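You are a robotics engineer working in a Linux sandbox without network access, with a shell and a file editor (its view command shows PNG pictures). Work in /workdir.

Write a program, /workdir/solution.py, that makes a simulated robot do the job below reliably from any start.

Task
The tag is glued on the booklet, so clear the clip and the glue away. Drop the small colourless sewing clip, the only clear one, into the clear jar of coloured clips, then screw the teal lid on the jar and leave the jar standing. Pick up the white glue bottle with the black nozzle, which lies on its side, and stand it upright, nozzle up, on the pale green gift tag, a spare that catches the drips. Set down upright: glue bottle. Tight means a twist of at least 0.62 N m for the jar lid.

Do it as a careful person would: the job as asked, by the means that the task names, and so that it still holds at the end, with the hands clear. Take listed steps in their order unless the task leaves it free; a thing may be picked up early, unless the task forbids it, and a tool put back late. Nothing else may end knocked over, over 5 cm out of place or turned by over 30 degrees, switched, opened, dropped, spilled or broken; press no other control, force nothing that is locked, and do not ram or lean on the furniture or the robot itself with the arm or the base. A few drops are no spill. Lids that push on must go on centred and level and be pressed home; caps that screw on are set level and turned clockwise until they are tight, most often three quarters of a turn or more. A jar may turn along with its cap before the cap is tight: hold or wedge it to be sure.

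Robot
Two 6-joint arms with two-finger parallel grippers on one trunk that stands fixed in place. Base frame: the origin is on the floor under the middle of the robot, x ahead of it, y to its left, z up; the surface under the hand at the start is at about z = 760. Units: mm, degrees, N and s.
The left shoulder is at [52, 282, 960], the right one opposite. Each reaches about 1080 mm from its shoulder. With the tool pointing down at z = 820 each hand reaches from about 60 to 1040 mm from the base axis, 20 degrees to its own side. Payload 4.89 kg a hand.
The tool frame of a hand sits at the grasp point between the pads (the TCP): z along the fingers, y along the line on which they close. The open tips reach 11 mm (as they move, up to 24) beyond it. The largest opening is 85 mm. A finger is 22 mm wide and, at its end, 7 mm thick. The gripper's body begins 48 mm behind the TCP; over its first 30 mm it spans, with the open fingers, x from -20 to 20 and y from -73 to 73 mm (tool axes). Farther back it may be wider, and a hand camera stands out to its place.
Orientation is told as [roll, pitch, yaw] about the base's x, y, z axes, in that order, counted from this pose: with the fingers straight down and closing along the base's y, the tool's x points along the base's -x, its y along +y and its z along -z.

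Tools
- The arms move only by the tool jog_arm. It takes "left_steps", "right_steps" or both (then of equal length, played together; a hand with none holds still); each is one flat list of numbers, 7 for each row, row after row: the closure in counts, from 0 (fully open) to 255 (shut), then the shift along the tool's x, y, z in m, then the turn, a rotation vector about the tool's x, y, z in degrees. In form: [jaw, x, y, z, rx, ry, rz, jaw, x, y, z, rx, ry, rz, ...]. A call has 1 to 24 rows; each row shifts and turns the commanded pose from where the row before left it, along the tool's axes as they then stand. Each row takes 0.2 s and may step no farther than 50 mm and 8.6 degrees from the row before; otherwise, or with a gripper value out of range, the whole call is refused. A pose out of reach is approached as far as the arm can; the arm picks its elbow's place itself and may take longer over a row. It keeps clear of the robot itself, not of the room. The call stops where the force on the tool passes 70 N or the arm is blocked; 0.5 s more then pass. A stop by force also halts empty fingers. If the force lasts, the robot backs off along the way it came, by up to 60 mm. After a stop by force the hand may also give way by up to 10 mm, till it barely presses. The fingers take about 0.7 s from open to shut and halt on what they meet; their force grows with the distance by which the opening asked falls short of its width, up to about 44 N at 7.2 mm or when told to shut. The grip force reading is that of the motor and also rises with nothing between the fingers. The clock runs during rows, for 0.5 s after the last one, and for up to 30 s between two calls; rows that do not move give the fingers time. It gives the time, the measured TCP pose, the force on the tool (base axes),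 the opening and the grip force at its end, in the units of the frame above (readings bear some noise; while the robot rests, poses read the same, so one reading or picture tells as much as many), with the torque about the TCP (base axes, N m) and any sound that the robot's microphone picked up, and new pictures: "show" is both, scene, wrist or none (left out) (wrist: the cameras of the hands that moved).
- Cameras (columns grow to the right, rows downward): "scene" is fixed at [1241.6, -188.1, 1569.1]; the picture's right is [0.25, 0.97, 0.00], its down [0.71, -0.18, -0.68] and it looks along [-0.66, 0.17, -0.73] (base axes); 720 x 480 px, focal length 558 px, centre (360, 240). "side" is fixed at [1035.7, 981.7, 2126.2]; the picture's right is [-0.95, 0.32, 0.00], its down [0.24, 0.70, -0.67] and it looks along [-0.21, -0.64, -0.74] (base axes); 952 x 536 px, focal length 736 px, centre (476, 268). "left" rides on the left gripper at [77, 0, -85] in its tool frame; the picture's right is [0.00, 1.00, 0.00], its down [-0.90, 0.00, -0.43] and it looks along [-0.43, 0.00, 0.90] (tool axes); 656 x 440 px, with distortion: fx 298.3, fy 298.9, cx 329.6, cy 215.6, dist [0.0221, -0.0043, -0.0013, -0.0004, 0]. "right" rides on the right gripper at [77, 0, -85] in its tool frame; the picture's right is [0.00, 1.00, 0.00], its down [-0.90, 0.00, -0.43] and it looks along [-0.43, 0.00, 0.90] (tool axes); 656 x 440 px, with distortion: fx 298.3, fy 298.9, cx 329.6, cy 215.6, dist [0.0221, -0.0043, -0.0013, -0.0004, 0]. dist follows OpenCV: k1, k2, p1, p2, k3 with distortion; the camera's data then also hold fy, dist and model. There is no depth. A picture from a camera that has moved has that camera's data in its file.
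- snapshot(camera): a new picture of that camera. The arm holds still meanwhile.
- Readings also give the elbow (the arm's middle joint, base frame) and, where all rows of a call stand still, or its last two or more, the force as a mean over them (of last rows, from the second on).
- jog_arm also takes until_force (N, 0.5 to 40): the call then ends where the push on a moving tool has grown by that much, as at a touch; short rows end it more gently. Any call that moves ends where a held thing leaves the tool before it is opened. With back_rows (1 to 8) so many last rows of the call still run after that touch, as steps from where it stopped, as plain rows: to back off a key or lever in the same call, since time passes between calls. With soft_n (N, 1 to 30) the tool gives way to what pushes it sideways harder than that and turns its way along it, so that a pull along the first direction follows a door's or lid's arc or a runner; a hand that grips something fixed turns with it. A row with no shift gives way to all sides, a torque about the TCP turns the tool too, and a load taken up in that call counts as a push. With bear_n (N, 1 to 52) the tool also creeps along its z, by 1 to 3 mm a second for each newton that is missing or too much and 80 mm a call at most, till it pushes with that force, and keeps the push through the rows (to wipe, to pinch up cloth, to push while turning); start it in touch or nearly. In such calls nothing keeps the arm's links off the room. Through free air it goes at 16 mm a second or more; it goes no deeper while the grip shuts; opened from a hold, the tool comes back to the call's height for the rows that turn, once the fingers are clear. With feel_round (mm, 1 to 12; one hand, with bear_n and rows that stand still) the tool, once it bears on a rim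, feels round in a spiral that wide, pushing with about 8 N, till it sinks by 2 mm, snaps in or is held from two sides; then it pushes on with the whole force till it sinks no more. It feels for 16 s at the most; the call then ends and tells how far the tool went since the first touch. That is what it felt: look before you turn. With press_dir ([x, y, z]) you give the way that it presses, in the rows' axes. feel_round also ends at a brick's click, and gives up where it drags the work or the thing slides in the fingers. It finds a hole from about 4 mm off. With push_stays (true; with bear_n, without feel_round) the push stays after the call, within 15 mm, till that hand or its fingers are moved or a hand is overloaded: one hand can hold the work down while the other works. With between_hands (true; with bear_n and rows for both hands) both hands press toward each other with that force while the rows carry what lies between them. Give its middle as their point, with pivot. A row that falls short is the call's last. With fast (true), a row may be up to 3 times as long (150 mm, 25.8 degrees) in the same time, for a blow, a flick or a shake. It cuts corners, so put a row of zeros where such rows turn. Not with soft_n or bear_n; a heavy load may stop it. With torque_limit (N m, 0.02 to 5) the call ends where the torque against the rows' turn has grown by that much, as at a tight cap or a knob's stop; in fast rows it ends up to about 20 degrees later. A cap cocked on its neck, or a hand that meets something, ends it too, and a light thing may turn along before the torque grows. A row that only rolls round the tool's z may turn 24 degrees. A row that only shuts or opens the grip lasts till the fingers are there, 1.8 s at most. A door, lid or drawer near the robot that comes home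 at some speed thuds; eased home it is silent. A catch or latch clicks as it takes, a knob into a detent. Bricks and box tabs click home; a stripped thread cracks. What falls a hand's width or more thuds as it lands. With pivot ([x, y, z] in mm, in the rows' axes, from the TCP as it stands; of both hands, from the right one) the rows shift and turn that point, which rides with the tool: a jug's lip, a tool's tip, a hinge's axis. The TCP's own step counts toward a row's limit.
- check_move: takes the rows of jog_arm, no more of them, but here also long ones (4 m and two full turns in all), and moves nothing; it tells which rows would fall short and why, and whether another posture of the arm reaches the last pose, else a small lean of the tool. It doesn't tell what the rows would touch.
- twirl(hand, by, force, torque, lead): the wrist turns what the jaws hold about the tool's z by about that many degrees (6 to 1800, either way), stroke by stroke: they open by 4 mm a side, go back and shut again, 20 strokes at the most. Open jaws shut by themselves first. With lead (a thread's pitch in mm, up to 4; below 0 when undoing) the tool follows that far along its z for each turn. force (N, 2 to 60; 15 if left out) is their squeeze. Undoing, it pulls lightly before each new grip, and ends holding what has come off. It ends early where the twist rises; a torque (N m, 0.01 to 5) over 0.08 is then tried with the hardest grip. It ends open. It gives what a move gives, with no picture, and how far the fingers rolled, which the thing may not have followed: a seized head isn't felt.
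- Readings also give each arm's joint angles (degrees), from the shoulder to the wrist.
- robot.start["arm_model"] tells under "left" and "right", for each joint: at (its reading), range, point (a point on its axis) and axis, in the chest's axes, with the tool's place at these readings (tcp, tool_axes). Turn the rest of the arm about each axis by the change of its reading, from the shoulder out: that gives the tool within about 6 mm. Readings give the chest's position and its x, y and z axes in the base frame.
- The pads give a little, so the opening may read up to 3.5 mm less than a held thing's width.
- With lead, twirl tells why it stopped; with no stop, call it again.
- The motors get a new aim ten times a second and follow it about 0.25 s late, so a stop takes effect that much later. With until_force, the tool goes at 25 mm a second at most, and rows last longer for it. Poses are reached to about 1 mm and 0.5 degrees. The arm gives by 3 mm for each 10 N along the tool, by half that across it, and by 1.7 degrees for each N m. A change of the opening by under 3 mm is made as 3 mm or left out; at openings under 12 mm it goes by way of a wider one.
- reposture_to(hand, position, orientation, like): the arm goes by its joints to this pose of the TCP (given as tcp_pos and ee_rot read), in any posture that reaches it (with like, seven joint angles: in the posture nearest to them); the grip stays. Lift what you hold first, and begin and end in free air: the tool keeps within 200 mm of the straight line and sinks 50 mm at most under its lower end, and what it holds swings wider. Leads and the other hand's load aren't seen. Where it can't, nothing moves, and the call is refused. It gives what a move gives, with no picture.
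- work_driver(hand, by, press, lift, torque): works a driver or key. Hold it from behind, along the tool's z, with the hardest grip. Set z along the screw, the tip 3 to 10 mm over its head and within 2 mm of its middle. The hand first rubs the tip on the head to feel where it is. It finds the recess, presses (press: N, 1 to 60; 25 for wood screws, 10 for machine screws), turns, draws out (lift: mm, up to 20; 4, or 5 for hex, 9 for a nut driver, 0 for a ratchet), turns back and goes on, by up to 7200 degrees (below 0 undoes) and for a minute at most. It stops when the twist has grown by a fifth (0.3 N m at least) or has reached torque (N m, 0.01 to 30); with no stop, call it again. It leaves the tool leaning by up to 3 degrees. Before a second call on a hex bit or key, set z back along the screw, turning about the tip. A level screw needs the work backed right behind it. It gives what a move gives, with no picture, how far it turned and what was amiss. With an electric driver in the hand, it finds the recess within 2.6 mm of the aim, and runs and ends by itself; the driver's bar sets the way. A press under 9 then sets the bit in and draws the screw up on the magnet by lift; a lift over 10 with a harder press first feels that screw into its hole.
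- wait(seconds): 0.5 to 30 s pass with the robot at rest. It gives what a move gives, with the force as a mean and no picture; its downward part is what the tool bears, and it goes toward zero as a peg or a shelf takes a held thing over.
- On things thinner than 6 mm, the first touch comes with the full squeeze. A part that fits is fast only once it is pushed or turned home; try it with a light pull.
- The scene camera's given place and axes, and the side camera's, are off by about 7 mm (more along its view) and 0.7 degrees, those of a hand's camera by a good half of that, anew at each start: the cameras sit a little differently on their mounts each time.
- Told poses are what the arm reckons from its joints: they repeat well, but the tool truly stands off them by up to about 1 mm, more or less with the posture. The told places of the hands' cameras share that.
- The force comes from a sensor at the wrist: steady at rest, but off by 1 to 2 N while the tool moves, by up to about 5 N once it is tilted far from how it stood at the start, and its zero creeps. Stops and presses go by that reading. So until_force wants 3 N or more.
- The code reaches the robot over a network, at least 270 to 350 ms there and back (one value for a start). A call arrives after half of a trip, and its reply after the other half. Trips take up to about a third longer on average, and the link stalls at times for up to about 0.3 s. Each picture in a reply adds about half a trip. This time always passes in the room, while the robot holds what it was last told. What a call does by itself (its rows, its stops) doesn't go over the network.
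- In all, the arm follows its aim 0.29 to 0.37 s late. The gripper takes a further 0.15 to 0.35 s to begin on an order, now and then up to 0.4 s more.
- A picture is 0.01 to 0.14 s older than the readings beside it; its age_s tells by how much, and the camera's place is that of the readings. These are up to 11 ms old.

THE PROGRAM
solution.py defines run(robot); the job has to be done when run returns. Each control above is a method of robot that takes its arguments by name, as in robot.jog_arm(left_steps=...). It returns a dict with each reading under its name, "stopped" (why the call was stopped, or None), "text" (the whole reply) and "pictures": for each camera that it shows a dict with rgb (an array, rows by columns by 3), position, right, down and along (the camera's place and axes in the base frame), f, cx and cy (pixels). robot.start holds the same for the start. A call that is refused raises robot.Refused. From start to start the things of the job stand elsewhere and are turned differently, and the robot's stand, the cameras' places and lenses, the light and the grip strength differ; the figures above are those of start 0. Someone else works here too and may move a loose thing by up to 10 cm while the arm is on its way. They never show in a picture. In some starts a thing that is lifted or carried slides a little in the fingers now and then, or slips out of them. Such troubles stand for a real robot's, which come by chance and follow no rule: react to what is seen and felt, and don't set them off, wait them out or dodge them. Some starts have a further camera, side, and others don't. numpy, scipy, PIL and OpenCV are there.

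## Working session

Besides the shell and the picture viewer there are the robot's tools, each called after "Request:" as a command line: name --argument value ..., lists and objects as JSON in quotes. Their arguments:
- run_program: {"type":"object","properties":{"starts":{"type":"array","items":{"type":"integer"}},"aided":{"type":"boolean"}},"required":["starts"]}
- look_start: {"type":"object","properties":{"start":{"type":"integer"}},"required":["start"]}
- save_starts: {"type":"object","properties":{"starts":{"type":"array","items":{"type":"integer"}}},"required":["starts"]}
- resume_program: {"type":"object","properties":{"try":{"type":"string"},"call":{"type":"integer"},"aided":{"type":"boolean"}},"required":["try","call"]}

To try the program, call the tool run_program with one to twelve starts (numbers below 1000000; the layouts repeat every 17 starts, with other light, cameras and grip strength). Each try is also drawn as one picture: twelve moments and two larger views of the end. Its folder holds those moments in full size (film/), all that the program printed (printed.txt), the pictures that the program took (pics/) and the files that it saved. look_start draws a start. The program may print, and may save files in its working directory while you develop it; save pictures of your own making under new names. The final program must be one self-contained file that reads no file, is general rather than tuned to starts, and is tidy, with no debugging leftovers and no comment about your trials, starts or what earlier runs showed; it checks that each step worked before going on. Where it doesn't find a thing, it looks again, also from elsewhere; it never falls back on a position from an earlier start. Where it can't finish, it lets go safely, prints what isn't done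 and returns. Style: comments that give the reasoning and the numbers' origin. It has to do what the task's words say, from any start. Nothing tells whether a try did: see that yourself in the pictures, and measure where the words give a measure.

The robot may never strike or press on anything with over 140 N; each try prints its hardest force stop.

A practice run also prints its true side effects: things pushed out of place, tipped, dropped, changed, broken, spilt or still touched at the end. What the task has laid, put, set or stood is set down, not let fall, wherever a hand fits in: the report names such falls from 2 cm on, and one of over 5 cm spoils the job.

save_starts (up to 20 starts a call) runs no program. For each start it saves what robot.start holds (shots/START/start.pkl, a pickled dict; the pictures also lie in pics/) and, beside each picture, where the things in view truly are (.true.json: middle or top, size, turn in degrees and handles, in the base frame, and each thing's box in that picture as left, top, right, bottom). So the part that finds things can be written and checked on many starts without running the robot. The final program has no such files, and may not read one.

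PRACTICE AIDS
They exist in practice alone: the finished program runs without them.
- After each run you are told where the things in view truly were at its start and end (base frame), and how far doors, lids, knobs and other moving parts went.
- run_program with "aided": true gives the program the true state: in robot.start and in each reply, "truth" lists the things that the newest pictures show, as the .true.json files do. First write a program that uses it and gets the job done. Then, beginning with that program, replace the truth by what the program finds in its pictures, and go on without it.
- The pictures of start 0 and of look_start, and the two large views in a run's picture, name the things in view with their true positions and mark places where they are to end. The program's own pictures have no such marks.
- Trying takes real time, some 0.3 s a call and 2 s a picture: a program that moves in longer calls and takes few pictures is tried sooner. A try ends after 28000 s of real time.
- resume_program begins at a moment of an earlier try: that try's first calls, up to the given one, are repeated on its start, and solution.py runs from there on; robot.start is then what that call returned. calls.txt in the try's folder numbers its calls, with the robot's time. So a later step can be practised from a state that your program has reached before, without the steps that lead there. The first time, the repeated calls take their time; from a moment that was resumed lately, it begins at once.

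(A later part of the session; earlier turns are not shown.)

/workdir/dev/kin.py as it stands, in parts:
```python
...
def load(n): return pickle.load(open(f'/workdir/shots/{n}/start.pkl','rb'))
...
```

Request:
run_program --starts '[0,1,2,3,4,5,6,7,8,9,10,11]'

```text
start 0: the program ran to its end; ended at 49 s after 21 calls; force stops 0; side effects: none; picture: runs/009_start0/film.png
truly, at the start (base frame, mm): sewing clip middle [915.0, 132.0, 765.0], turned -6.0 degrees; clip jar middle [750.0, 30.0, 793.0], turned -90.0 degrees; glue bottle middle [951.0, 14.0, 782.0], turned 146.0 degrees; plain gift tag middle [684.0, -191.0, 760.0], turned -86.0 degrees; tag end middle [657.0, -192.0, 760.0], turned to 0.0 degrees (shut 0.0, open 80.0); jar lid middle [750.0, 160.0, 766.0], turned -90.0 degrees
truly, at the end (base frame, mm): sewing clip middle [915.0, 132.0, 765.0], turned -6.0 degrees; clip jar middle [750.0, 30.0, 793.0], turned -90.0 degrees; glue bottle middle [951.0, 14.0, 782.0], turned 146.0 degrees; plain gift tag middle [684.0, -191.0, 760.0], turned -86.0 degrees; tag end middle [657.0, -192.0, 760.0], turned to 0.0 degrees (shut 0.0, open 80.0); jar lid middle [750.0, 160.0, 766.0], turned -90.0 degrees
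truly, parts that move: tag end turns from 0 (shut) to 80 (open) degrees: 0 at the start, 0 to 0 on the way, 0 at the end; clip jaw turns from 0 (shut) to 32 (open) degrees: -0 at the start, -0 to -0 on the way, -0 at the end; clip jaw turns from 0 (shut) to 32 (open) degrees: -0 at the start, -0 to -0 on the way, -0 at the end; clip jaw turns from 0 (shut) to 32 (open) degrees: -0 at the start, -0 to -0 on the way, -0 at the end; clip jaw turns from 0 (shut) to 32 (open) degrees: -0 at the start, -0 to -0 on the way, -0 at the end; clip jaw turns from 0 (shut) to 32 (open) degrees: -0 at the start, -0 to -0 on the way, -0 at the end; clip jaw turns from 0 (shut) to 32 (open) degrees: -0 at the start, -0 to -0 on the way, -0 at the end; clip jaw turns from 0 (shut) to 32 (open) degrees: -0 at the start, -0 to -0 on the way, -0 at the end

start 1: the program ran to its end; ended at 45 s after 21 calls; force stops 0; side effects: none; picture: runs/009_start1/film.png
truly, at the start (base frame, mm): sewing clip middle [849.0, -7.0, 765.0], turned -61.0 degrees; clip jar middle [750.0, 30.0, 793.0], turned -90.0 degrees; glue bottle middle [951.0, 14.0, 782.0], turned 146.0 degrees; plain gift tag middle [566.0, -57.0, 760.0], turned -105.0 degrees; jar lid middle [750.0, 160.0, 766.0], turned -90.0 degrees; tag end middle [540.0, -50.0, 760.0], turned to 0.0 degrees (shut 0.0, open 80.0); sewing clip middle [750.0, 38.0, 779.0], turned 0.0 degrees; clip jaw middle [749.0, 26.0, 789.0], turned to -0.0 degrees (shut 0.0, open 32.0); sewing clip middle [752.0, 28.0, 789.0], turned -90.0 degrees; clip jaw middle [752.0, 35.0, 779.0], turned to -0.0 degrees (shut 0.0, open 32.0); clip jaw middle [737.0, 28.0, 769.0], turned to -0.0 degrees (shut 0.0, open 32.0); sewing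 clip middle [750.0, 25.0, 779.0], turned 0.0 degrees; sewing clip middle [739.0, 30.0, 769.0], turned -90.0 degrees; clip jaw middle [752.0, 22.0, 779.0], turned to -0.0 degrees (shut 0.0, open 32.0)
truly, at the end (base frame, mm): sewing clip middle [849.0, -7.0, 765.0], turned -61.0 degrees; clip jar middle [750.0, 30.0, 793.0], turned -90.0 degrees; glue bottle middle [951.0, 14.0, 782.0], turned 146.0 degrees; plain gift tag middle [566.0, -57.0, 760.0], turned -105.0 degrees; jar lid middle [750.0, 160.0, 766.0], turned -90.0 degrees; tag end middle [540.0, -50.0, 760.0], turned to 0.0 degrees (shut 0.0, open 80.0)
truly, parts that move: tag end turns from 0 (shut) to 80 (open) degrees: 0 at the start, 0 to 0 on the way, 0 at the end; clip jaw turns from 0 (shut) to 32 (open) degrees: -0 at the start, -0 to -0 on the way, -0 at the end; clip jaw turns from 0 (shut) to 32 (open) degrees: -0 at the start, -0 to -0 on the way, -0 at the end; clip jaw turns from 0 (shut) to 32 (open) degrees: -0 at the start, -0 to -0 on the way, -0 at the end; clip jaw turns from 0 (shut) to 32 (open) degrees: -0 at the start, -0 to -0 on the way, -0 at the end; clip jaw turns from 0 (shut) to 32 (open) degrees: -0 at the start, -0 to -0 on the way, -0 at the end; clip jaw turns from 0 (shut) to 32 (open) degrees: 2 at the start, 2 to 2 on the way, 2 at the end; tin lid turns from 0 (shut) to 115 (open) degrees: -0 at the start, -0 to -0 on the way, -0 at the end

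start 2: the program ran to its end; ended at 45 s after 21 calls; force stops 0; side effects: none; picture: runs/009_start2/film.png
truly, at the start (base frame, mm): sewing clip middle [860.0, 1.0, 765.0], turned -163.0 degrees; clip jar middle [750.0, 30.0, 793.0], turned -90.0 degrees; glue bottle middle [951.0, 14.0, 782.0], turned 146.0 degrees; plain gift tag middle [684.0, -351.0, 760.0], turned 14.0 degrees; tag end middle [690.0, -377.0, 760.0], turned to 0.0 degrees (shut 0.0, open 80.0); clip jaw middle [749.0, 26.0, 789.0], turned to -0.0 degrees (shut 0.0, open 32.0); sewing clip middle [752.0, 28.0, 789.0], turned -90.0 degrees; clip jaw middle [752.0, 22.0, 779.0], turned to -0.0 degrees (shut 0.0, open 32.0); sewing clip middle [750.0, 25.0, 779.0], turned 0.0 degrees; clip jaw middle [737.0, 28.0, 769.0], turned to -0.0 degrees (shut 0.0, open 32.0); clip jaw middle [752.0, 35.0, 779.0], turned to -0.0 degrees (shut 0.0, open 32.0); sewing clip middle [750.0, 38.0, 779.0], turned 0.0 degrees; clip jaw middle [751.0, 32.0, 769.0], turned to -0.0 degrees (shut 0.0, open 32.0); clip jaw middle [762.0, 28.0, 769.0], turned to -0.0 degrees (shut 0.0, open 32.0); sewing clip middle [764.0, 30.0, 769.0], turned -90.0 degrees; jar lid middle [750.0, 160.0, 766.0], turned -90.0 degrees
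truly, at the end (base frame, mm): sewing clip middle [860.0, 1.0, 765.0], turned -163.0 degrees; clip jar middle [750.0, 30.0, 793.0], turned -90.0 degrees; glue bottle middle [951.0, 14.0, 782.0], turned 146.0 degrees; plain gift tag middle [684.0, -351.0, 760.0], turned 14.0 degrees; tag end middle [690.0, -377.0, 760.0], turned to 0.0 degrees (shut 0.0, open 80.0); jar lid middle [750.0, 160.0, 766.0], turned -90.0 degrees
truly, parts that move: tag end turns from 0 (shut) to 80 (open) degrees: 0 at the start, 0 to 0 on the way, 0 at the end; clip jaw turns from 0 (shut) to 32 (open) degrees: -0 at the start, -0 to -0 on the way, -0 at the end; clip jaw turns from 0 (shut) to 32 (open) degrees: -0 at the start, -0 to -0 on the way, -0 at the end; clip jaw turns from 0 (shut) to 32 (open) degrees: -0 at the start, -0 to -0 on the way, -0 at the end; clip jaw turns from 0 (shut) to 32 (open) degrees: -0 at the start, -0 to -0 on the way, -0 at the end; clip jaw turns from 0 (shut) to 32 (open) degrees: -0 at the start, -0 to -0 on the way, -0 at the end; clip jaw turns from 0 (shut) to 32 (open) degrees: -0 at the start, -0 to -0 on the way, -0 at the end; tin lid turns from 0 (shut) to 115 (open) degrees: -0 at the start, -0 to -0 on the way, -0 at the end

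start 3: the program ran to its end; ended at 48 s after 21 calls; force stops 0; side effects: none; picture: runs/009_start3/film.png
truly, at the start (base frame, mm): sewing clip middle [862.0, 168.0, 765.0], turned 98.0 degrees; clip jar middle [750.0, 80.0, 793.0], turned -90.0 degrees; glue bottle middle [951.0, 64.0, 782.0], turned 146.0 degrees; plain gift tag middle [597.0, -288.0, 760.0], turned -166.0 degrees; tag end middle [590.0, -262.0, 760.0], turned to 0.0 degrees (shut 0.0, open 80.0); pear card middle [925.0, -168.0, 776.0], turned 23.0 degrees
truly, at the end (base frame, mm): sewing clip middle [862.0, 168.0, 765.0], turned 98.0 degrees; clip jar middle [750.0, 80.0, 793.0], turned -90.0 degrees; glue bottle middle [951.0, 64.0, 782.0], turned 146.0 degrees; plain gift tag middle [597.0, -288.0, 760.0], turned -166.0 degrees; tag end middle [590.0, -262.0, 760.0], turned to 0.0 degrees (shut 0.0, open 80.0); jar lid middle [750.0, 210.0, 766.0], turned -90.0 degrees
truly, parts that move: tag end turns from 0 (shut) to 80 (open) degrees: 0 at the start, 0 to 0 on the way, 0 at the end; clip jaw turns from 0 (shut) to 32 (open) degrees: -0 at the start, -0 to -0 on the way, -0 at the end; clip jaw turns from 0 (shut) to 32 (open) degrees: -0 at the start, -0 to -0 on the way, -0 at the end; clip jaw turns from 0 (shut) to 32 (open) degrees: -0 at the start, -0 to -0 on the way, -0 at the end; clip jaw turns from 0 (shut) to 32 (open) degrees: -0 at the start, -0 to -0 on the way, -0 at the end; clip jaw turns from 0 (shut) to 32 (open) degrees: -0 at the start, -0 to -0 on the way, -0 at the end; clip jaw turns from 0 (shut) to 32 (open) degrees: -0 at the start, -0 to -0 on the way, -0 at the end; clip jaw turns from 0 (shut) to 32 (open) degrees: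 -0 at the start, -0 to -0 on the way, -0 at the end

start 4: the program ran to its end; ended at 47 s after 21 calls; force stops 0; side effects: none; picture: runs/009_start4/film.png
truly, at the start (base frame, mm): sewing clip middle [851.0, 186.0, 765.0], turned -66.0 degrees; clip jar middle [750.0, 30.0, 793.0], turned -90.0 degrees; glue bottle middle [951.0, 14.0, 782.0], turned 146.0 degrees; plain gift tag middle [703.0, -325.0, 760.0], turned -31.0 degrees; tag end middle [689.0, -348.0, 760.0], turned to 0.0 degrees (shut 0.0, open 80.0); jar lid middle [750.0, 160.0, 766.0], turned -90.0 degrees; clip jaw middle [749.0, 26.0, 789.0], turned to -0.0 degrees (shut 0.0, open 32.0)
truly, at the end (base frame, mm): sewing clip middle [851.0, 186.0, 765.0], turned -66.0 degrees; clip jar middle [750.0, 30.0, 793.0], turned -90.0 degrees; glue bottle middle [951.0, 14.0, 782.0], turned 146.0 degrees; plain gift tag middle [703.0, -325.0, 760.0], turned -31.0 degrees; tag end middle [689.0, -348.0, 760.0], turned to 0.0 degrees (shut 0.0, open 80.0); jar lid middle [750.0, 160.0, 766.0], turned -90.0 degrees
truly, parts that move: tag end turns from 0 (shut) to 80 (open) degrees: 0 at the start, 0 to 0 on the way, 0 at the end; clip jaw turns from 0 (shut) to 32 (open) degrees: -0 at the start, -0 to -0 on the way, -0 at the end; clip jaw turns from 0 (shut) to 32 (open) degrees: -0 at the start, -0 to -0 on the way, -0 at the end; clip jaw turns from 0 (shut) to 32 (open) degrees: -0 at the start, -0 to -0 on the way, -0 at the end; clip jaw turns from 0 (shut) to 32 (open) degrees: -0 at the start, -0 to -0 on the way, -0 at the end; clip jaw turns from 0 (shut) to 32 (open) degrees: -0 at the start, -0 to -0 on the way, -0 at the end; clip jaw turns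 from 0 (shut) to 32 (open) degrees: -0 at the start, -0 to -0 on the way, -0 at the end; clip jaw turns from 0 (shut) to 32 (open) degrees: -0 at the start, -0 to -0 on the way, -0 at the end

start 5: the program ran to its end; ended at 46 s after 21 calls; force stops 0; side effects: none; picture: runs/009_start5/film.png
truly, at the start (base frame, mm): sewing clip middle [875.0, 169.0, 765.0], turned -66.0 degrees; clip jar middle [700.0, 80.0, 793.0], turned -90.0 degrees; glue bottle middle [901.0, 64.0, 782.0], turned 146.0 degrees; plain gift tag middle [648.0, -372.0, 760.0], turned -98.0 degrees; jar lid middle [700.0, 210.0, 766.0], turned -90.0 degrees; tag end middle [621.0, -369.0, 760.0], turned to 0.0 degrees (shut 0.0, open 80.0); plain gift tag middle [810.0, 512.0, 760.0], turned 38.0 degrees; tag end middle [826.0, 491.0, 760.0], turned to 0.0 degrees (shut 0.0, open 80.0); clip jaw middle [699.0, 76.0, 789.0], turned to -0.0 degrees (shut 0.0, open 32.0); sewing clip middle [702.0, 78.0, 789.0], turned -90.0 degrees; clip jaw middle [702.0, 72.0, 779.0], turned to -0.0 degrees (shut 0.0, open 32.0); sewing clip middle [700.0, 75.0, 779.0], turned 0.0 degrees; clip jaw middle [687.0, 78.0, 769.0], turned to -0.0 degrees (shut 0.0, open 32.0); clip jaw middle [702.0, 85.0, 779.0], turned to -0.0 degrees (shut 0.0, open 32.0); sewing clip middle [689.0, 80.0, 769.0], turned -90.0 degrees; sewing clip middle [700.0, 88.0, 779.0], turned 0.0 degrees
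truly, at the end (base frame, mm): sewing clip middle [875.0, 169.0, 765.0], turned -66.0 degrees; clip jar middle [700.0, 80.0, 793.0], turned -90.0 degrees; glue bottle middle [901.0, 64.0, 782.0], turned 146.0 degrees; plain gift tag middle [648.0, -372.0, 760.0], turned -98.0 degrees; tag end middle [621.0, -369.0, 760.0], turned to 0.0 degrees (shut 0.0, open 80.0); jar lid middle [700.0, 210.0, 766.0], turned -90.0 degrees; rubber stamp middle [800.0, -510.0, 792.0], turned -80.0 degrees; plain gift tag middle [810.0, 512.0, 760.0], turned 38.0 degrees; sewing clip middle [700.0, 88.0, 779.0], turned 0.0 degrees; clip jaw middle [699.0, 76.0, 789.0], turned to -0.0 degrees (shut 0.0, open 32.0); sewing clip middle [702.0, 78.0, 789.0], turned -90.0 degrees; clip jaw middle [702.0, 85.0, 779.0], turned to -0.0 degrees (shut 0.0, open 32.0); tag end middle [826.0, 491.0, 760.0], turned to 0.0 degrees (shut 0.0, open 80.0); clip jaw middle [687.0, 78.0, 769.0], turned to -0.0 degrees (shut 0.0, open 32.0); sewing clip middle [700.0, 75.0, 779.0], turned 0.0 degrees; clip jaw middle [701.0, 82.0, 769.0], turned to -0.0 degrees (shut 0.0, open 32.0)
truly, parts that move: tag end turns from 0 (shut) to 80 (open) degrees: 0 at the start, 0 to 0 on the way, 0 at the end; tag end turns from 0 (shut) to 80 (open) degrees: 0 at the start, 0 to 0 on the way, 0 at the end; clip jaw turns from 0 (shut) to 32 (open) degrees: -0 at the start, -0 to -0 on the way, -0 at the end; clip jaw turns from 0 (shut) to 32 (open) degrees: -0 at the start, -0 to -0 on the way, -0 at the end; clip jaw turns from 0 (shut) to 32 (open) degrees: -0 at the start, -0 to -0 on the way, -0 at the end; clip jaw turns from 0 (shut) to 32 (open) degrees: -0 at the start, -0 to -0 on the way, -0 at the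 end; tin lid turns from 0 (shut) to 115 (open) degrees: -0 at the start, -0 to -0 on the way, -0 at the end; clip jaw turns from 0 (shut) to 32 (open) degrees: -0 at the start, -0 to -0 on the way, -0 at the end

start 6: the program ran to its end; ended at 46 s after 21 calls; force stops 0; side effects: none; picture: runs/009_start6/film.png
truly, at the start (base frame, mm): sewing clip middle [846.0, 102.0, 765.0], turned 72.0 degrees; clip jar middle [750.0, -20.0, 793.0], turned -90.0 degrees; glue bottle middle [951.0, -36.0, 782.0], turned 146.0 degrees; plain gift tag middle [613.0, -11.0, 760.0], turned -29.0 degrees; jar lid middle [750.0, 110.0, 766.0], turned -90.0 degrees; tag end middle [600.0, -34.0, 760.0], turned to 0.0 degrees (shut 0.0, open 80.0)
truly, at the end (base frame, mm): sewing clip middle [846.0, 102.0, 765.0], turned 72.0 degrees; clip jar middle [750.0, -20.0, 793.0], turned -90.0 degrees; glue bottle middle [951.0, -36.0, 782.0], turned 146.0 degrees; plain gift tag middle [613.0, -11.0, 760.0], turned -29.0 degrees
truly, parts that move: tag end turns from 0 (shut) to 80 (open) degrees: 0 at the start, 0 to 0 on the way, 0 at the end; clip jaw turns from 0 (shut) to 32 (open) degrees: -0 at the start, -0 to -0 on the way, -0 at the end; clip jaw turns from 0 (shut) to 32 (open) degrees: -0 at the start, -0 to -0 on the way, -0 at the end; clip jaw turns from 0 (shut) to 32 (open) degrees: -0 at the start, -0 to -0 on the way, -0 at the end; clip jaw turns from 0 (shut) to 32 (open) degrees: -0 at the start, -0 to -0 on the way, -0 at the end; clip jaw turns from 0 (shut) to 32 (open) degrees: -0 at the start, -0 to -0 on the way, -0 at the end; clip jaw turns from 0 (shut) to 32 (open) degrees: -0 at the start, -0 to -0 on the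 way, -0 at the end; tin lid turns from 0 (shut) to 115 (open) degrees: -0 at the start, -0 to -0 on the way, -0 at the end

start 7: the program ran to its end; ended at 45 s after 21 calls; force stops 0; side effects: none; picture: runs/009_start7/film.png
truly, at the start (base frame, mm): sewing clip middle [917.0, -86.0, 765.0], turned -5.0 degrees; clip jar middle [750.0, 30.0, 793.0], turned -90.0 degrees; glue bottle middle [951.0, 14.0, 782.0], turned 146.0 degrees; plain gift tag middle [624.0, -316.0, 760.0], turned 12.0 degrees; tag end middle [630.0, -342.0, 760.0], turned to 0.0 degrees (shut 0.0, open 80.0); rubber stamp middle [850.0, -560.0, 792.0], turned -80.0 degrees; pear card middle [925.0, -218.0, 776.0], turned 23.0 degrees; offcut card middle [929.0, -271.0, 760.0], turned 19.0 degrees; ruler middle [966.0, -321.0, 762.0], turned -33.0 degrees
truly, at the end (base frame, mm): sewing clip middle [917.0, -86.0, 765.0], turned -5.0 degrees; clip jar middle [750.0, 30.0, 793.0], turned -90.0 degrees; glue bottle middle [951.0, 14.0, 782.0], turned 146.0 degrees; plain gift tag middle [624.0, -316.0, 760.0], turned 12.0 degrees; tag end middle [630.0, -342.0, 760.0], turned to 0.0 degrees (shut 0.0, open 80.0); jar lid middle [750.0, 160.0, 766.0], turned -90.0 degrees
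truly, parts that move: tag end turns from 0 (shut) to 80 (open) degrees: 0 at the start, 0 to 0 on the way, 0 at the end; clip jaw turns from 0 (shut) to 32 (open) degrees: -0 at the start, -0 to -0 on the way, -0 at the end; clip jaw turns from 0 (shut) to 32 (open) degrees: -0 at the start, -0 to -0 on the way, -0 at the end; clip jaw turns from 0 (shut) to 32 (open) degrees: -0 at the start, -0 to -0 on the way, -0 at the end; clip jaw turns from 0 (shut) to 32 (open) degrees: -0 at the start, -0 to -0 on the way, -0 at the end; clip jaw turns from 0 (shut) to 32 (open) degrees: -0 at the start, -0 to -0 on the way, -0 at the end; clip jaw turns from 0 (shut) to 32 (open) degrees: -0 at the start, -0 to -0 on the way, -0 at the end; tin lid turns from 0 (shut) to 115 (open) degrees: -0 at the start, -0 to -0 on the way, -0 at the end

start 8: the program ran to its end; ended at 45 s after 21 calls; force stops 0; side effects: none; picture: runs/009_start8/film.png
truly, at the start (base frame, mm): sewing clip middle [866.0, 163.0, 765.0], turned 31.0 degrees; clip jar middle [700.0, 30.0, 793.0], turned -90.0 degrees; glue bottle middle [901.0, 14.0, 782.0], turned 146.0 degrees; plain gift tag middle [635.0, -296.0, 760.0], turned 159.0 degrees; tag end middle [645.0, -271.0, 760.0], turned to 0.0 degrees (shut 0.0, open 80.0); pear card middle [875.0, -218.0, 776.0], turned 23.0 degrees; offcut card middle [879.0, -271.0, 760.0], turned 19.0 degrees; bone folder middle [886.0, -161.0, 765.0], turned -174.0 degrees; ruler middle [916.0, -321.0, 762.0], turned -33.0 degrees; jar lid middle [700.0, 160.0, 766.0], turned -90.0 degrees; punch pliers middle [963.0, -247.0, 775.0], turned 22.0 degrees; clip jaw middle [699.0, 26.0, 789.0], turned to -0.0 degrees (shut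 0.0, open 32.0); sewing clip middle [702.0, 28.0, 789.0], turned -90.0 degrees; clip jaw middle [702.0, 22.0, 779.0], turned to -0.0 degrees (shut 0.0, open 32.0); sewing clip middle [700.0, 25.0, 779.0], turned 0.0 degrees; pliers handle middle [966.0, -291.0, 774.0], turned to -0.0 degrees (shut 0.0, open 8.0)
truly, at the end (base frame, mm): sewing clip middle [866.0, 163.0, 765.0], turned 31.0 degrees; clip jar middle [700.0, 30.0, 793.0], turned -90.0 degrees; glue bottle middle [901.0, 14.0, 782.0], turned 146.0 degrees; plain gift tag middle [635.0, -296.0, 760.0], turned 159.0 degrees; tag end middle [645.0, -271.0, 760.0], turned to 0.0 degrees (shut 0.0, open 80.0); jar lid middle [700.0, 160.0, 766.0], turned -90.0 degrees; plain gift tag middle [810.0, 462.0, 760.0], turned 38.0 degrees; tag end middle [826.0, 441.0, 760.0], turned to 0.0 degrees (shut 0.0, open 80.0); rubber stamp middle [800.0, -560.0, 792.0], turned -80.0 degrees
truly, parts that move: tag end turns from 0 (shut) to 80 (open) degrees: 0 at the start, 0 to 0 on the way, 0 at the end; clip jaw turns from 0 (shut) to 32 (open) degrees: -0 at the start, -0 to -0 on the way, -0 at the end; clip jaw turns from 0 (shut) to 32 (open) degrees: -0 at the start, -0 to -0 on the way, -0 at the end; pliers handle turns from 0 (shut) to 8 (open) degrees: -0 at the start, -0 to -0 on the way, -0 at the end; clip jaw turns from 0 (shut) to 32 (open) degrees: -0 at the start, -0 to -0 on the way, -0 at the end; clip jaw turns from 0 (shut) to 32 (open) degrees: -0 at the start, -0 to -0 on the way, -0 at the end; clip jaw turns from 0 (shut) to 32 (open) degrees: -0 at the start, -0 to -0 on the way, -0 at the end; clip jaw turns from 0 (shut) to 32 (open) degrees: -0 at the start, -0 to -0 on the way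, -0 at the end

start 9: the program ran to its end; ended at 45 s after 21 calls; force stops 0; side effects: none; picture: runs/009_start9/film.png
truly, at the start (base frame, mm): sewing clip middle [904.0, 140.0, 765.0], turned -155.0 degrees; clip jar middle [750.0, 30.0, 793.0], turned -90.0 degrees; glue bottle middle [951.0, 14.0, 782.0], turned 146.0 degrees; plain gift tag middle [602.0, -14.0, 760.0], turned 109.0 degrees; jar lid middle [750.0, 160.0, 766.0], turned -90.0 degrees; sewing clip middle [750.0, 38.0, 779.0], turned 0.0 degrees; clip jaw middle [749.0, 26.0, 789.0], turned to -0.0 degrees (shut 0.0, open 32.0); sewing clip middle [752.0, 28.0, 789.0], turned -90.0 degrees; clip jaw middle [752.0, 35.0, 779.0], turned to -0.0 degrees (shut 0.0, open 32.0); sewing clip middle [750.0, 25.0, 779.0], turned 0.0 degrees; clip jaw middle [737.0, 28.0, 769.0], turned to -0.0 degrees (shut 0.0, open 32.0); sewing clip middle [739.0, 30.0, 769.0], turned -90.0 degrees; tag end middle [628.0, -5.0, 760.0], turned to 0.0 degrees (shut 0.0, open 80.0); clip jaw middle [752.0, 22.0, 779.0], turned to -0.0 degrees (shut 0.0, open 32.0); clip jaw middle [751.0, 32.0, 769.0], turned to -0.0 degrees (shut 0.0, open 32.0); clip jaw middle [762.0, 28.0, 769.0], turned to -0.0 degrees (shut 0.0, open 32.0)
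truly, at the end (base frame, mm): sewing clip middle [904.0, 140.0, 765.0], turned -155.0 degrees; clip jar middle [750.0, 30.0, 793.0], turned -90.0 degrees; glue bottle middle [951.0, 14.0, 782.0], turned 146.0 degrees; plain gift tag middle [602.0, -14.0, 760.0], turned 109.0 degrees; jar lid middle [750.0, 160.0, 766.0], turned -90.0 degrees
truly, parts that move: clip jaw turns from 0 (shut) to 32 (open) degrees: -0 at the start, -0 to -0 on the way, -0 at the end; clip jaw turns from 0 (shut) to 32 (open) degrees: -0 at the start, -0 to -0 on the way, -0 at the end; clip jaw turns from 0 (shut) to 32 (open) degrees: -0 at the start, -0 to -0 on the way, -0 at the end; tag end turns from 0 (shut) to 80 (open) degrees: 0 at the start, 0 to 0 on the way, 0 at the end; clip jaw turns from 0 (shut) to 32 (open) degrees: -0 at the start, -0 to -0 on the way, -0 at the end; clip jaw turns from 0 (shut) to 32 (open) degrees: -0 at the start, -0 to -0 on the way, -0 at the end; clip jaw turns from 0 (shut) to 32 (open) degrees: -0 at the start, -0 to -0 on the way, -0 at the end; clip jaw turns from 0 (shut) to 32 (open) degrees: -0 at the start, -0 to -0 on the way, -0 at the end

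start 10: the program ran to its end; ended at 45 s after 21 calls; force stops 0; side effects: none; picture: runs/009_start10/film.png
truly, at the start (base frame, mm): sewing clip middle [863.0, 113.0, 765.0], turned -33.0 degrees; clip jar middle [750.0, 80.0, 793.0], turned -90.0 degrees; glue bottle middle [951.0, 64.0, 782.0], turned 146.0 degrees; plain gift tag middle [618.0, -7.0, 760.0], turned -71.0 degrees; tag end middle [592.0, -16.0, 760.0], turned to 0.0 degrees (shut 0.0, open 80.0); pear card middle [925.0, -168.0, 776.0], turned 23.0 degrees; clip jaw middle [749.0, 76.0, 789.0], turned to -0.0 degrees (shut 0.0, open 32.0); jar lid middle [750.0, 210.0, 766.0], turned -90.0 degrees; sewing clip middle [752.0, 78.0, 789.0], turned -90.0 degrees; clip jaw middle [752.0, 72.0, 779.0], turned to -0.0 degrees (shut 0.0, open 32.0); sewing clip middle [750.0, 75.0, 779.0], turned 0.0 degrees; clip jaw middle [737.0, 78.0, 769.0], turned to -0.0 degrees (shut 0.0, open 32.0); offcut card middle [929.0, -221.0, 760.0], turned 19.0 degrees; clip jaw middle [752.0, 85.0, 779.0], turned to -0.0 degrees (shut 0.0, open 32.0); sewing clip middle [750.0, 88.0, 779.0], turned 0.0 degrees; clip jaw middle [751.0, 82.0, 769.0], turned to -0.0 degrees (shut 0.0, open 32.0)
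truly, at the end (base frame, mm): sewing clip middle [863.0, 113.0, 765.0], turned -33.0 degrees; clip jar middle [750.0, 80.0, 793.0], turned -90.0 degrees; glue bottle middle [951.0, 64.0, 782.0], turned 146.0 degrees; plain gift tag middle [618.0, -7.0, 760.0], turned -71.0 degrees; jar lid middle [750.0, 210.0, 766.0], turned -90.0 degrees
truly, parts that move: tag end turns from 0 (shut) to 80 (open) degrees: 0 at the start, 0 to 0 on the way, 0 at the end; clip jaw turns from 0 (shut) to 32 (open) degrees: -0 at the start, -0 to -0 on the way, -0 at the end; clip jaw turns from 0 (shut) to 32 (open) degrees: -0 at the start, -0 to -0 on the way, -0 at the end; clip jaw turns from 0 (shut) to 32 (open) degrees: -0 at the start, -0 to -0 on the way, -0 at the end; clip jaw turns from 0 (shut) to 32 (open) degrees: -0 at the start, -0 to -0 on the way, -0 at the end; clip jaw turns from 0 (shut) to 32 (open) degrees: -0 at the start, -0 to -0 on the way, -0 at the end; clip jaw turns from 0 (shut) to 32 (open) degrees: -0 at the start, -0 to -0 on the way, -0 at the end; clip jaw turns from 0 (shut) to 32 (open) degrees: -0 at the start, -0 to -0 on the way, -0 at the end

start 11: the program ran to its end; ended at 45 s after 21 calls; force stops 0; side effects: none; picture: runs/009_start11/film.png
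truly, at the start (base frame, mm): sewing clip middle [862.0, 205.0, 765.0], turned -73.0 degrees; clip jar middle [750.0, 30.0, 793.0], turned -90.0 degrees; glue bottle middle [951.0, 14.0, 782.0], turned 146.0 degrees; plain gift tag middle [571.0, -294.0, 760.0], turned 47.0 degrees; tag end middle [591.0, -312.0, 760.0], turned to 0.0 degrees (shut 0.0, open 80.0); clip jaw middle [749.0, 26.0, 789.0], turned to -0.0 degrees (shut 0.0, open 32.0); sewing clip middle [752.0, 28.0, 789.0], turned -90.0 degrees; clip jaw middle [752.0, 22.0, 779.0], turned to -0.0 degrees (shut 0.0, open 32.0); sewing clip middle [750.0, 25.0, 779.0], turned 0.0 degrees; clip jaw middle [737.0, 28.0, 769.0], turned to -0.0 degrees (shut 0.0, open 32.0); sewing clip middle [750.0, 38.0, 779.0], turned 0.0 degrees; clip jaw middle [762.0, 28.0, 769.0], turned to -0.0 degrees (shut 0.0, open 32.0); sewing clip middle [764.0, 30.0, 769.0], turned -90.0 degrees; jar lid middle [750.0, 160.0, 766.0], turned -90.0 degrees
truly, at the end (base frame, mm): sewing clip middle [862.0, 205.0, 765.0], turned -73.0 degrees; clip jar middle [750.0, 30.0, 793.0], turned -90.0 degrees; glue bottle middle [951.0, 14.0, 782.0], turned 146.0 degrees; plain gift tag middle [571.0, -294.0, 760.0], turned 47.0 degrees; tag end middle [591.0, -312.0, 760.0], turned to 0.0 degrees (shut 0.0, open 80.0); jar lid middle [750.0, 160.0, 766.0], turned -90.0 degrees
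truly, parts that move: tag end turns from 0 (shut) to 80 (open) degrees: 0 at the start, 0 to 0 on the way, 0 at the end; clip jaw turns from 0 (shut) to 32 (open) degrees: -0 at the start, -0 to -0 on the way, -0 at the end; clip jaw turns from 0 (shut) to 32 (open) degrees: -0 at the start, -0 to -0 on the way, -0 at the end; clip jaw turns from 0 (shut) to 32 (open) degrees: -0 at the start, -0 to -0 on the way, -0 at the end; clip jaw turns from 0 (shut) to 32 (open) degrees: -0 at the start, -0 to -0 on the way, -0 at the end; clip jaw turns from 0 (shut) to 32 (open) degrees: -0 at the start, -0 to -0 on the way, -0 at the end; clip jaw turns from 0 (shut) to 32 (open) degrees: -0 at the start, -0 to -0 on the way, -0 at the end; tin lid turns from 0 (shut) to 115 (open) degrees: -0 at the start, -0 to -0 on the way, -0 at the end
```

```bash
cd /workdir && ls dev runs && cat dev/p1_base.py dev/p2_arm.py dev/e5.py
```

```text
dev:
core0.py
e1.py
e2.py
e3.py
e4.py
e5.py
kin.py
mont.py
p1_base.py
p2_arm.py
t1.py
t2.py
t3.py
t4.py

runs:
002_start0
003_start0
004_start0
005_start0
006_start0
007_start0
008_start0
009_start0
009_start1
009_start10
009_start11
009_start2
009_start3
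009_start4
009_start5
009_start6
009_start7
009_start8
009_start9
import itertools

import cv2
import numpy as np
from scipy import ndimage
from scipy.optimize import least_squares, minimize
from scipy.spatial.transform import Rotation

# Lengths are in mm, angles in degrees, forces in N, twists in N m; places are in the base frame.
DESK = 760.0                    # the desk top, as the task gives it
MAT = DESK + 2.0                # the cutting mat is 2 mm thick
UP = np.array([0.0, 0.0, 1.0])


class Trouble(Exception):
    """A step did not work; the message says what was seen or felt."""


def unit(v):
    return np.asarray(v, float) / np.linalg.norm(v)


def heading(degrees):
    """The level direction at this angle from the base's x."""
    return np.array([np.cos(np.radians(degrees)), np.sin(np.radians(degrees)), 0.0])


def azimuth(v):
    return float(np.degrees(np.arctan2(v[1], v[0])))


def at(place, z):
    """The point at height z over a place."""
    return np.array([place[0], place[1], z], float)


def apart(a, b):
    """Distance of two places as seen from above."""
    return float(np.hypot(a[0] - b[0], a[1] - b[1]))


def turn(axis, degrees):
    return cv2.Rodrigues(np.radians(degrees) * np.asarray(axis, float))[0]


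def tool_axes(z, x):
    """Tool orientation with the fingers along z and the camera on the side of x."""
    z = unit(z)
    x = unit(x - z * np.dot(x, z))
    return np.column_stack([x, np.cross(z, x), z])


def pointing_down(yaw=0.0):
    return tool_axes(-UP, -heading(yaw))


def rotation_between(a, b):
    """Rotation vector in degrees, in the axes of a, that turns a into b."""
    return np.degrees(Rotation.from_matrix(a.T @ b).as_rotvec())


# ---------------------------------------------------------------------------------------------
# The arms

# The fingers swing on links, so the tips reach farther past the TCP as they close. Measured by
# touching the desk: closure in counts, the opening it gives, and the tips' reach.
CLOSURES = [255, 230, 200, 150, 100, 50, 0]
OPENINGS = [0.0, 8.7, 18.3, 35.1, 52.5, 68.4, 85.2]
TIP_REACH = [24.1, 24.6, 24.5, 23.3, 20.7, 17.0, 11.0]
ROW_SHIFT, ROW_TURN, ROWS_PER_CALL = 45.0, 8.0, 24      # just within what jog_arm allows


def tip_reach(opening):
    return float(np.interp(opening, OPENINGS, TIP_REACH))


class Arm:
    """One arm: its readings, its kinematic model and its moves."""

    def __init__(self, robot, readings, side):
        self.robot, self.readings, self.side = robot, readings, side
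        self.outward = 1.0 if side == "left" else -1.0
        self.closure = 0
        model = robot.start["arm_model"][side]
        chest_axes = np.array(robot.start["chest axes"], float).T
        chest = np.array(robot.start["chest position"], float)
        self.used = [i for i, axis in enumerate(model["axis"]) if np.linalg.norm(axis) > 0.5]
        self.home = np.array(model["at"], float)[self.used]
        self.limits = np.array(model["range"], float)[self.used]
        self.points = np.array(model["point"], float)[self.used] @ chest_axes.T + chest
        self.axes = [unit(chest_axes @ model["axis"][i]) for i in self.used]
        self.home_pos = chest_axes @ model["tcp"] + chest
        self.home_rot = Rotation.from_matrix(chest_axes @ np.array(model["tool_axes"]).T).as_matrix()

    def read(self, name):
        return np.array(self.readings[f"{self.side}_{name}"], float)

    @property
    def pos(self):
        return self.read("tcp_pos")

    @property
    def rot(self):
        return Rotation.from_euler("xyz", self.read("ee_rot"), degrees=True).as_matrix() @ pointing_down()

    @property
    def joints(self):
        return self.read("joint angles")[self.used]

    @property
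    def opening(self):
        return float(self.read("opening"))

    def forward(self, joints):
        """Tool position and orientation, and each joint's point and axis, at these angles."""
        rot, shift, points, axes = np.eye(3), np.zeros(3), [], []
        for point, axis, angle in zip(self.points, self.axes, joints - self.home):
            points.append(rot @ point + shift)
            axes.append(rot @ axis)
            step = turn(axis, angle)
            shift = shift + rot @ (point - step @ point)
            rot = rot @ step
        return rot @ self.home_pos + shift, rot @ self.home_rot, np.array(points), np.array(axes)

    def solve(self, pos, rot, seed=None):
        """Joint angles for a pose in the posture of the start, or None where it is out of easy reach.

        With a seed the hand's roll is followed on from there; without, it may go either way round.
        """
        joints = np.array(self.home if seed is None else seed, float)
        if seed is None:
            joints[5] += rotation_between(self.home_rot, tool_axes(-UP, rot[:, 0] - rot[:, 2] * rot[2, 0]))[2] \
                * np.sign(self.axes[5] @ self.home_rot[:, 2])
        for _ in range(40):
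            p, r, points, axes = self.forward(joints)
            error = np.r_[pos - p, 300 * Rotation.from_matrix(rot @ r.T).as_rotvec()]    # 300 mm a radian
            if np.linalg.norm(error) < 0.2:
                break
            jacobian = np.vstack([np.cross(axes, p - points).T, 300 * axes.T])
            step = np.linalg.solve(jacobian.T @ jacobian + 25 * np.eye(6), jacobian.T @ error)
            joints += np.degrees(step) * min(1.0, 0.3 / np.abs(step).max())
            joints[:5] = np.clip(joints[:5], self.limits[:5, 0], self.limits[:5, 1])
        else:
            return None
        if seed is None:
            joints[5] = (joints[5] + 180) % 360 - 180
        # Stay off the stops, the stretched elbow and the straight wrist, where small moves swing the arm.
        within = np.all(joints > self.limits[:, 0] + 4) and np.all(joints < self.limits[:, 1] - 4)
        easy = joints[2] > 16 and 14 < joints[4] < 166
        # The wrist's housings are 60 mm in radius and must pass over things 30 mm high.
        return joints if within and easy and points[3:5, 2].min() > DESK + 100 else None

    def reaches(self, *poses):
        """Joint angles at the first pose if the arm can go on from it through the others, else None."""
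        first = joints = self.solve(*poses[0])
        for pose in poses[1:]:
            if joints is None:
                break
            joints = self.solve(*pose, seed=joints)
        return None if joints is None else first

    def jog(self, rows, **options):
        """Plays rows of [shift in mm, turn in degrees]; returns why it stopped early, or None."""
        for i in range(0, len(rows), ROWS_PER_CALL):
            flat = []
            for row in rows[i:i + ROWS_PER_CALL]:
                flat += [self.closure, *(float(v) / 1000 for v in row[:3]), *(float(v) for v in row[3:])]
            self.readings.update(self.robot.jog_arm(**{f"{self.side}_steps": flat}, **options))
            if self.readings["stopped"]:
                return self.readings["stopped"]
        return None

    def rows_through(self, poses, step):
        """Rows from the present pose through these poses, straight from each to the next."""
        rows, pos, rot = [], self.pos, self.rot
        for next_pos, next_rot in poses:
            shift, spin = next_pos - pos, rotation_between(rot, next_rot)
            count = int(max(1, np.ceil(np.linalg.norm(shift) / step), np.ceil(np.linalg.norm(spin) / ROW_TURN)))
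            for _ in range(count):
                rows.append([*(rot.T @ shift / count), *(spin / count)])
                rot = rot @ turn(spin / count, 1.0)
            pos = next_pos
        return rows

    def follow(self, poses, step):
        stopped = self.jog(self.rows_through(poses, step))
        if stopped:
            raise Trouble(f"the {self.side} arm was {stopped}")
        if np.linalg.norm(self.pos - poses[-1][0]) > 6:
            raise Trouble(f"the {self.side} arm fell short of {np.round(poses[-1][0])}")

    def move(self, pos, rot=None, step=25.0):
        """A straight move; step is its speed in mm a row."""
        self.follow([(np.asarray(pos, float), self.rot if rot is None else rot)], step)

    def feel(self, pos, rot=None, force=4.0, step=3.0):
        """A slow straight move that ends at a touch; tells whether it touched."""
        pose = (np.asarray(pos, float), self.rot if rot is None else rot)
        return self.jog(self.rows_through([pose], step), until_force=force) is not None

    def swing(self, pos, rot, step=ROW_SHIFT):
        """A move through free air. The TCP goes straight; the tool turns as it would with the joints
        moving evenly, which takes it round the way that the joints' ranges allow."""
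        goal = self.solve(pos, rot)
        if goal is None:
            raise Trouble(f"the {self.side} arm cannot reach {np.round(pos)}")
        start, start_pos = self.joints, self.pos
        count = int(max(1, np.ceil(np.abs(goal - start).max() / 7), np.ceil(np.linalg.norm(pos - start_pos) / step)))
        poses = [(start_pos + (pos - start_pos) * k / count, self.forward(start + (goal - start) * k / count)[1])
                 for k in range(1, count)]
        self.follow(poses + [(np.asarray(pos, float), rot)], ROW_SHIFT)

    def travel(self, pos, rot, over, step=ROW_SHIFT):
        """Up to the height `over`, across, and down to the pose."""
        if self.pos[2] < over - 3:
            self.move(at(self.pos, over), step=step)
        self.swing(at(pos, max(over, pos[2])), rot, step)
        if pos[2] < over:
            self.move(pos, rot, step=min(step, 25.0))

    def set_opening(self, opening):
        self.closure = int(round(np.interp(opening, OPENINGS, CLOSURES)))
        self.jog([[0] * 6])

    def park(self, over):
        """To the arm's own side, above the desk's near edge and out of the other arm's way."""
        self.travel(np.array([500.0, 380.0 * self.outward, DESK + 280]), pointing_down(), over)


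def run(robot):
    readings=dict(robot.start)
    arms=[Arm(robot,readings,s) for s in('left','right')]
    arms[1].park(900)
    for a in arms:
        s=a.outward
        for p,yaw in (((620,200,1020),0),((830,160,930),0),((840,150,960),-90),((780,60,960),90)):
            a.swing(np.array([p[0],s*p[1],p[2]],float),pointing_down(yaw*s))
            robot.snapshot(camera=a.side)
        a.park(900)
```

```bash
cd /workdir && ls runs/009_start0/pics runs/009_start0 && cat dev/mont.py && cat runs/009_start0/pics/001_left.json 2>/dev/null | head -50; nproc; python3 -c "import cv2, scipy, numpy; print(cv2.__version__, scipy.__version__, numpy.__version__)"
```

```text
runs/009_start0:
calls.txt
film
film.png
pics
printed.txt
solution.py

runs/009_start0/pics:
000_left.json
000_left.png
000_right.json
000_right.png
000_scene.json
000_scene.png
000_side.json
000_side.png
003_left.json
003_left.png
006_left.json
006_left.png
008_left.json
008_left.png
012_left.json
012_left.png
016_right.json
016_right.png
018_right.json
018_right.png
021_right.json
021_right.png
025_right.json
025_right.png
import sys
from PIL import Image, ImageDraw
def mont(files,out,cols=2,scale=1):
    ims=[Image.open(f).convert('RGB') if isinstance(f,str) else Image.fromarray(f) for f in files]
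    ims=[i.resize((int(i.width*scale),int(i.height*scale)),Image.LANCZOS) for i in ims]
    W=max(i.width for i in ims);H=max(i.height for i in ims)
    M=Image.new('RGB',(W*cols,H*((len(ims)+cols-1)//cols)))
    for i,im in enumerate(ims):
        if isinstance(files[i],str): ImageDraw.Draw(im).text((3,3),files[i].split('/')[-1],fill=(255,255,0))
        M.paste(im,((i%cols)*W,(i//cols)*H))
    M.save(out)
if __name__=='__main__': mont(sys.argv[3:],'/workdir/view/a.png',int(sys.argv[1]),float(sys.argv[2]))
2
4.12.0 1.16.1 2.3.5
```

```bash
cd /workdir && python3 dev/mont.py 3 0.8 runs/009_start0/pics/000_scene.png runs/009_start0/pics/0{03,06,08,12}_left.png runs/009_start0/pics/0{16,18,21,25}_right.png; cat runs/009_start0/pics/003_left.json; python3 - <<'E'
import json
for t in json.load(open('/workdir/shots/0/pics/000_scene.true.json')) if True else []:
    print(t)
E
```

```text
{"position": [543.6, 199.7, 1104.1], "right": [0.0008, 1.0, -0.0], "down": [0.9027, -0.0007, 0.4302], "along": [0.4302, -0.0004, -0.9027], "f": 298.3, "cx": 329.6, "cy": 215.6, "fy": 298.9, "dist": [0.0221, -0.0043, -0.0013, -0.0004, 0], "model": "radial", "age_s": 0.029}time_s
things
```

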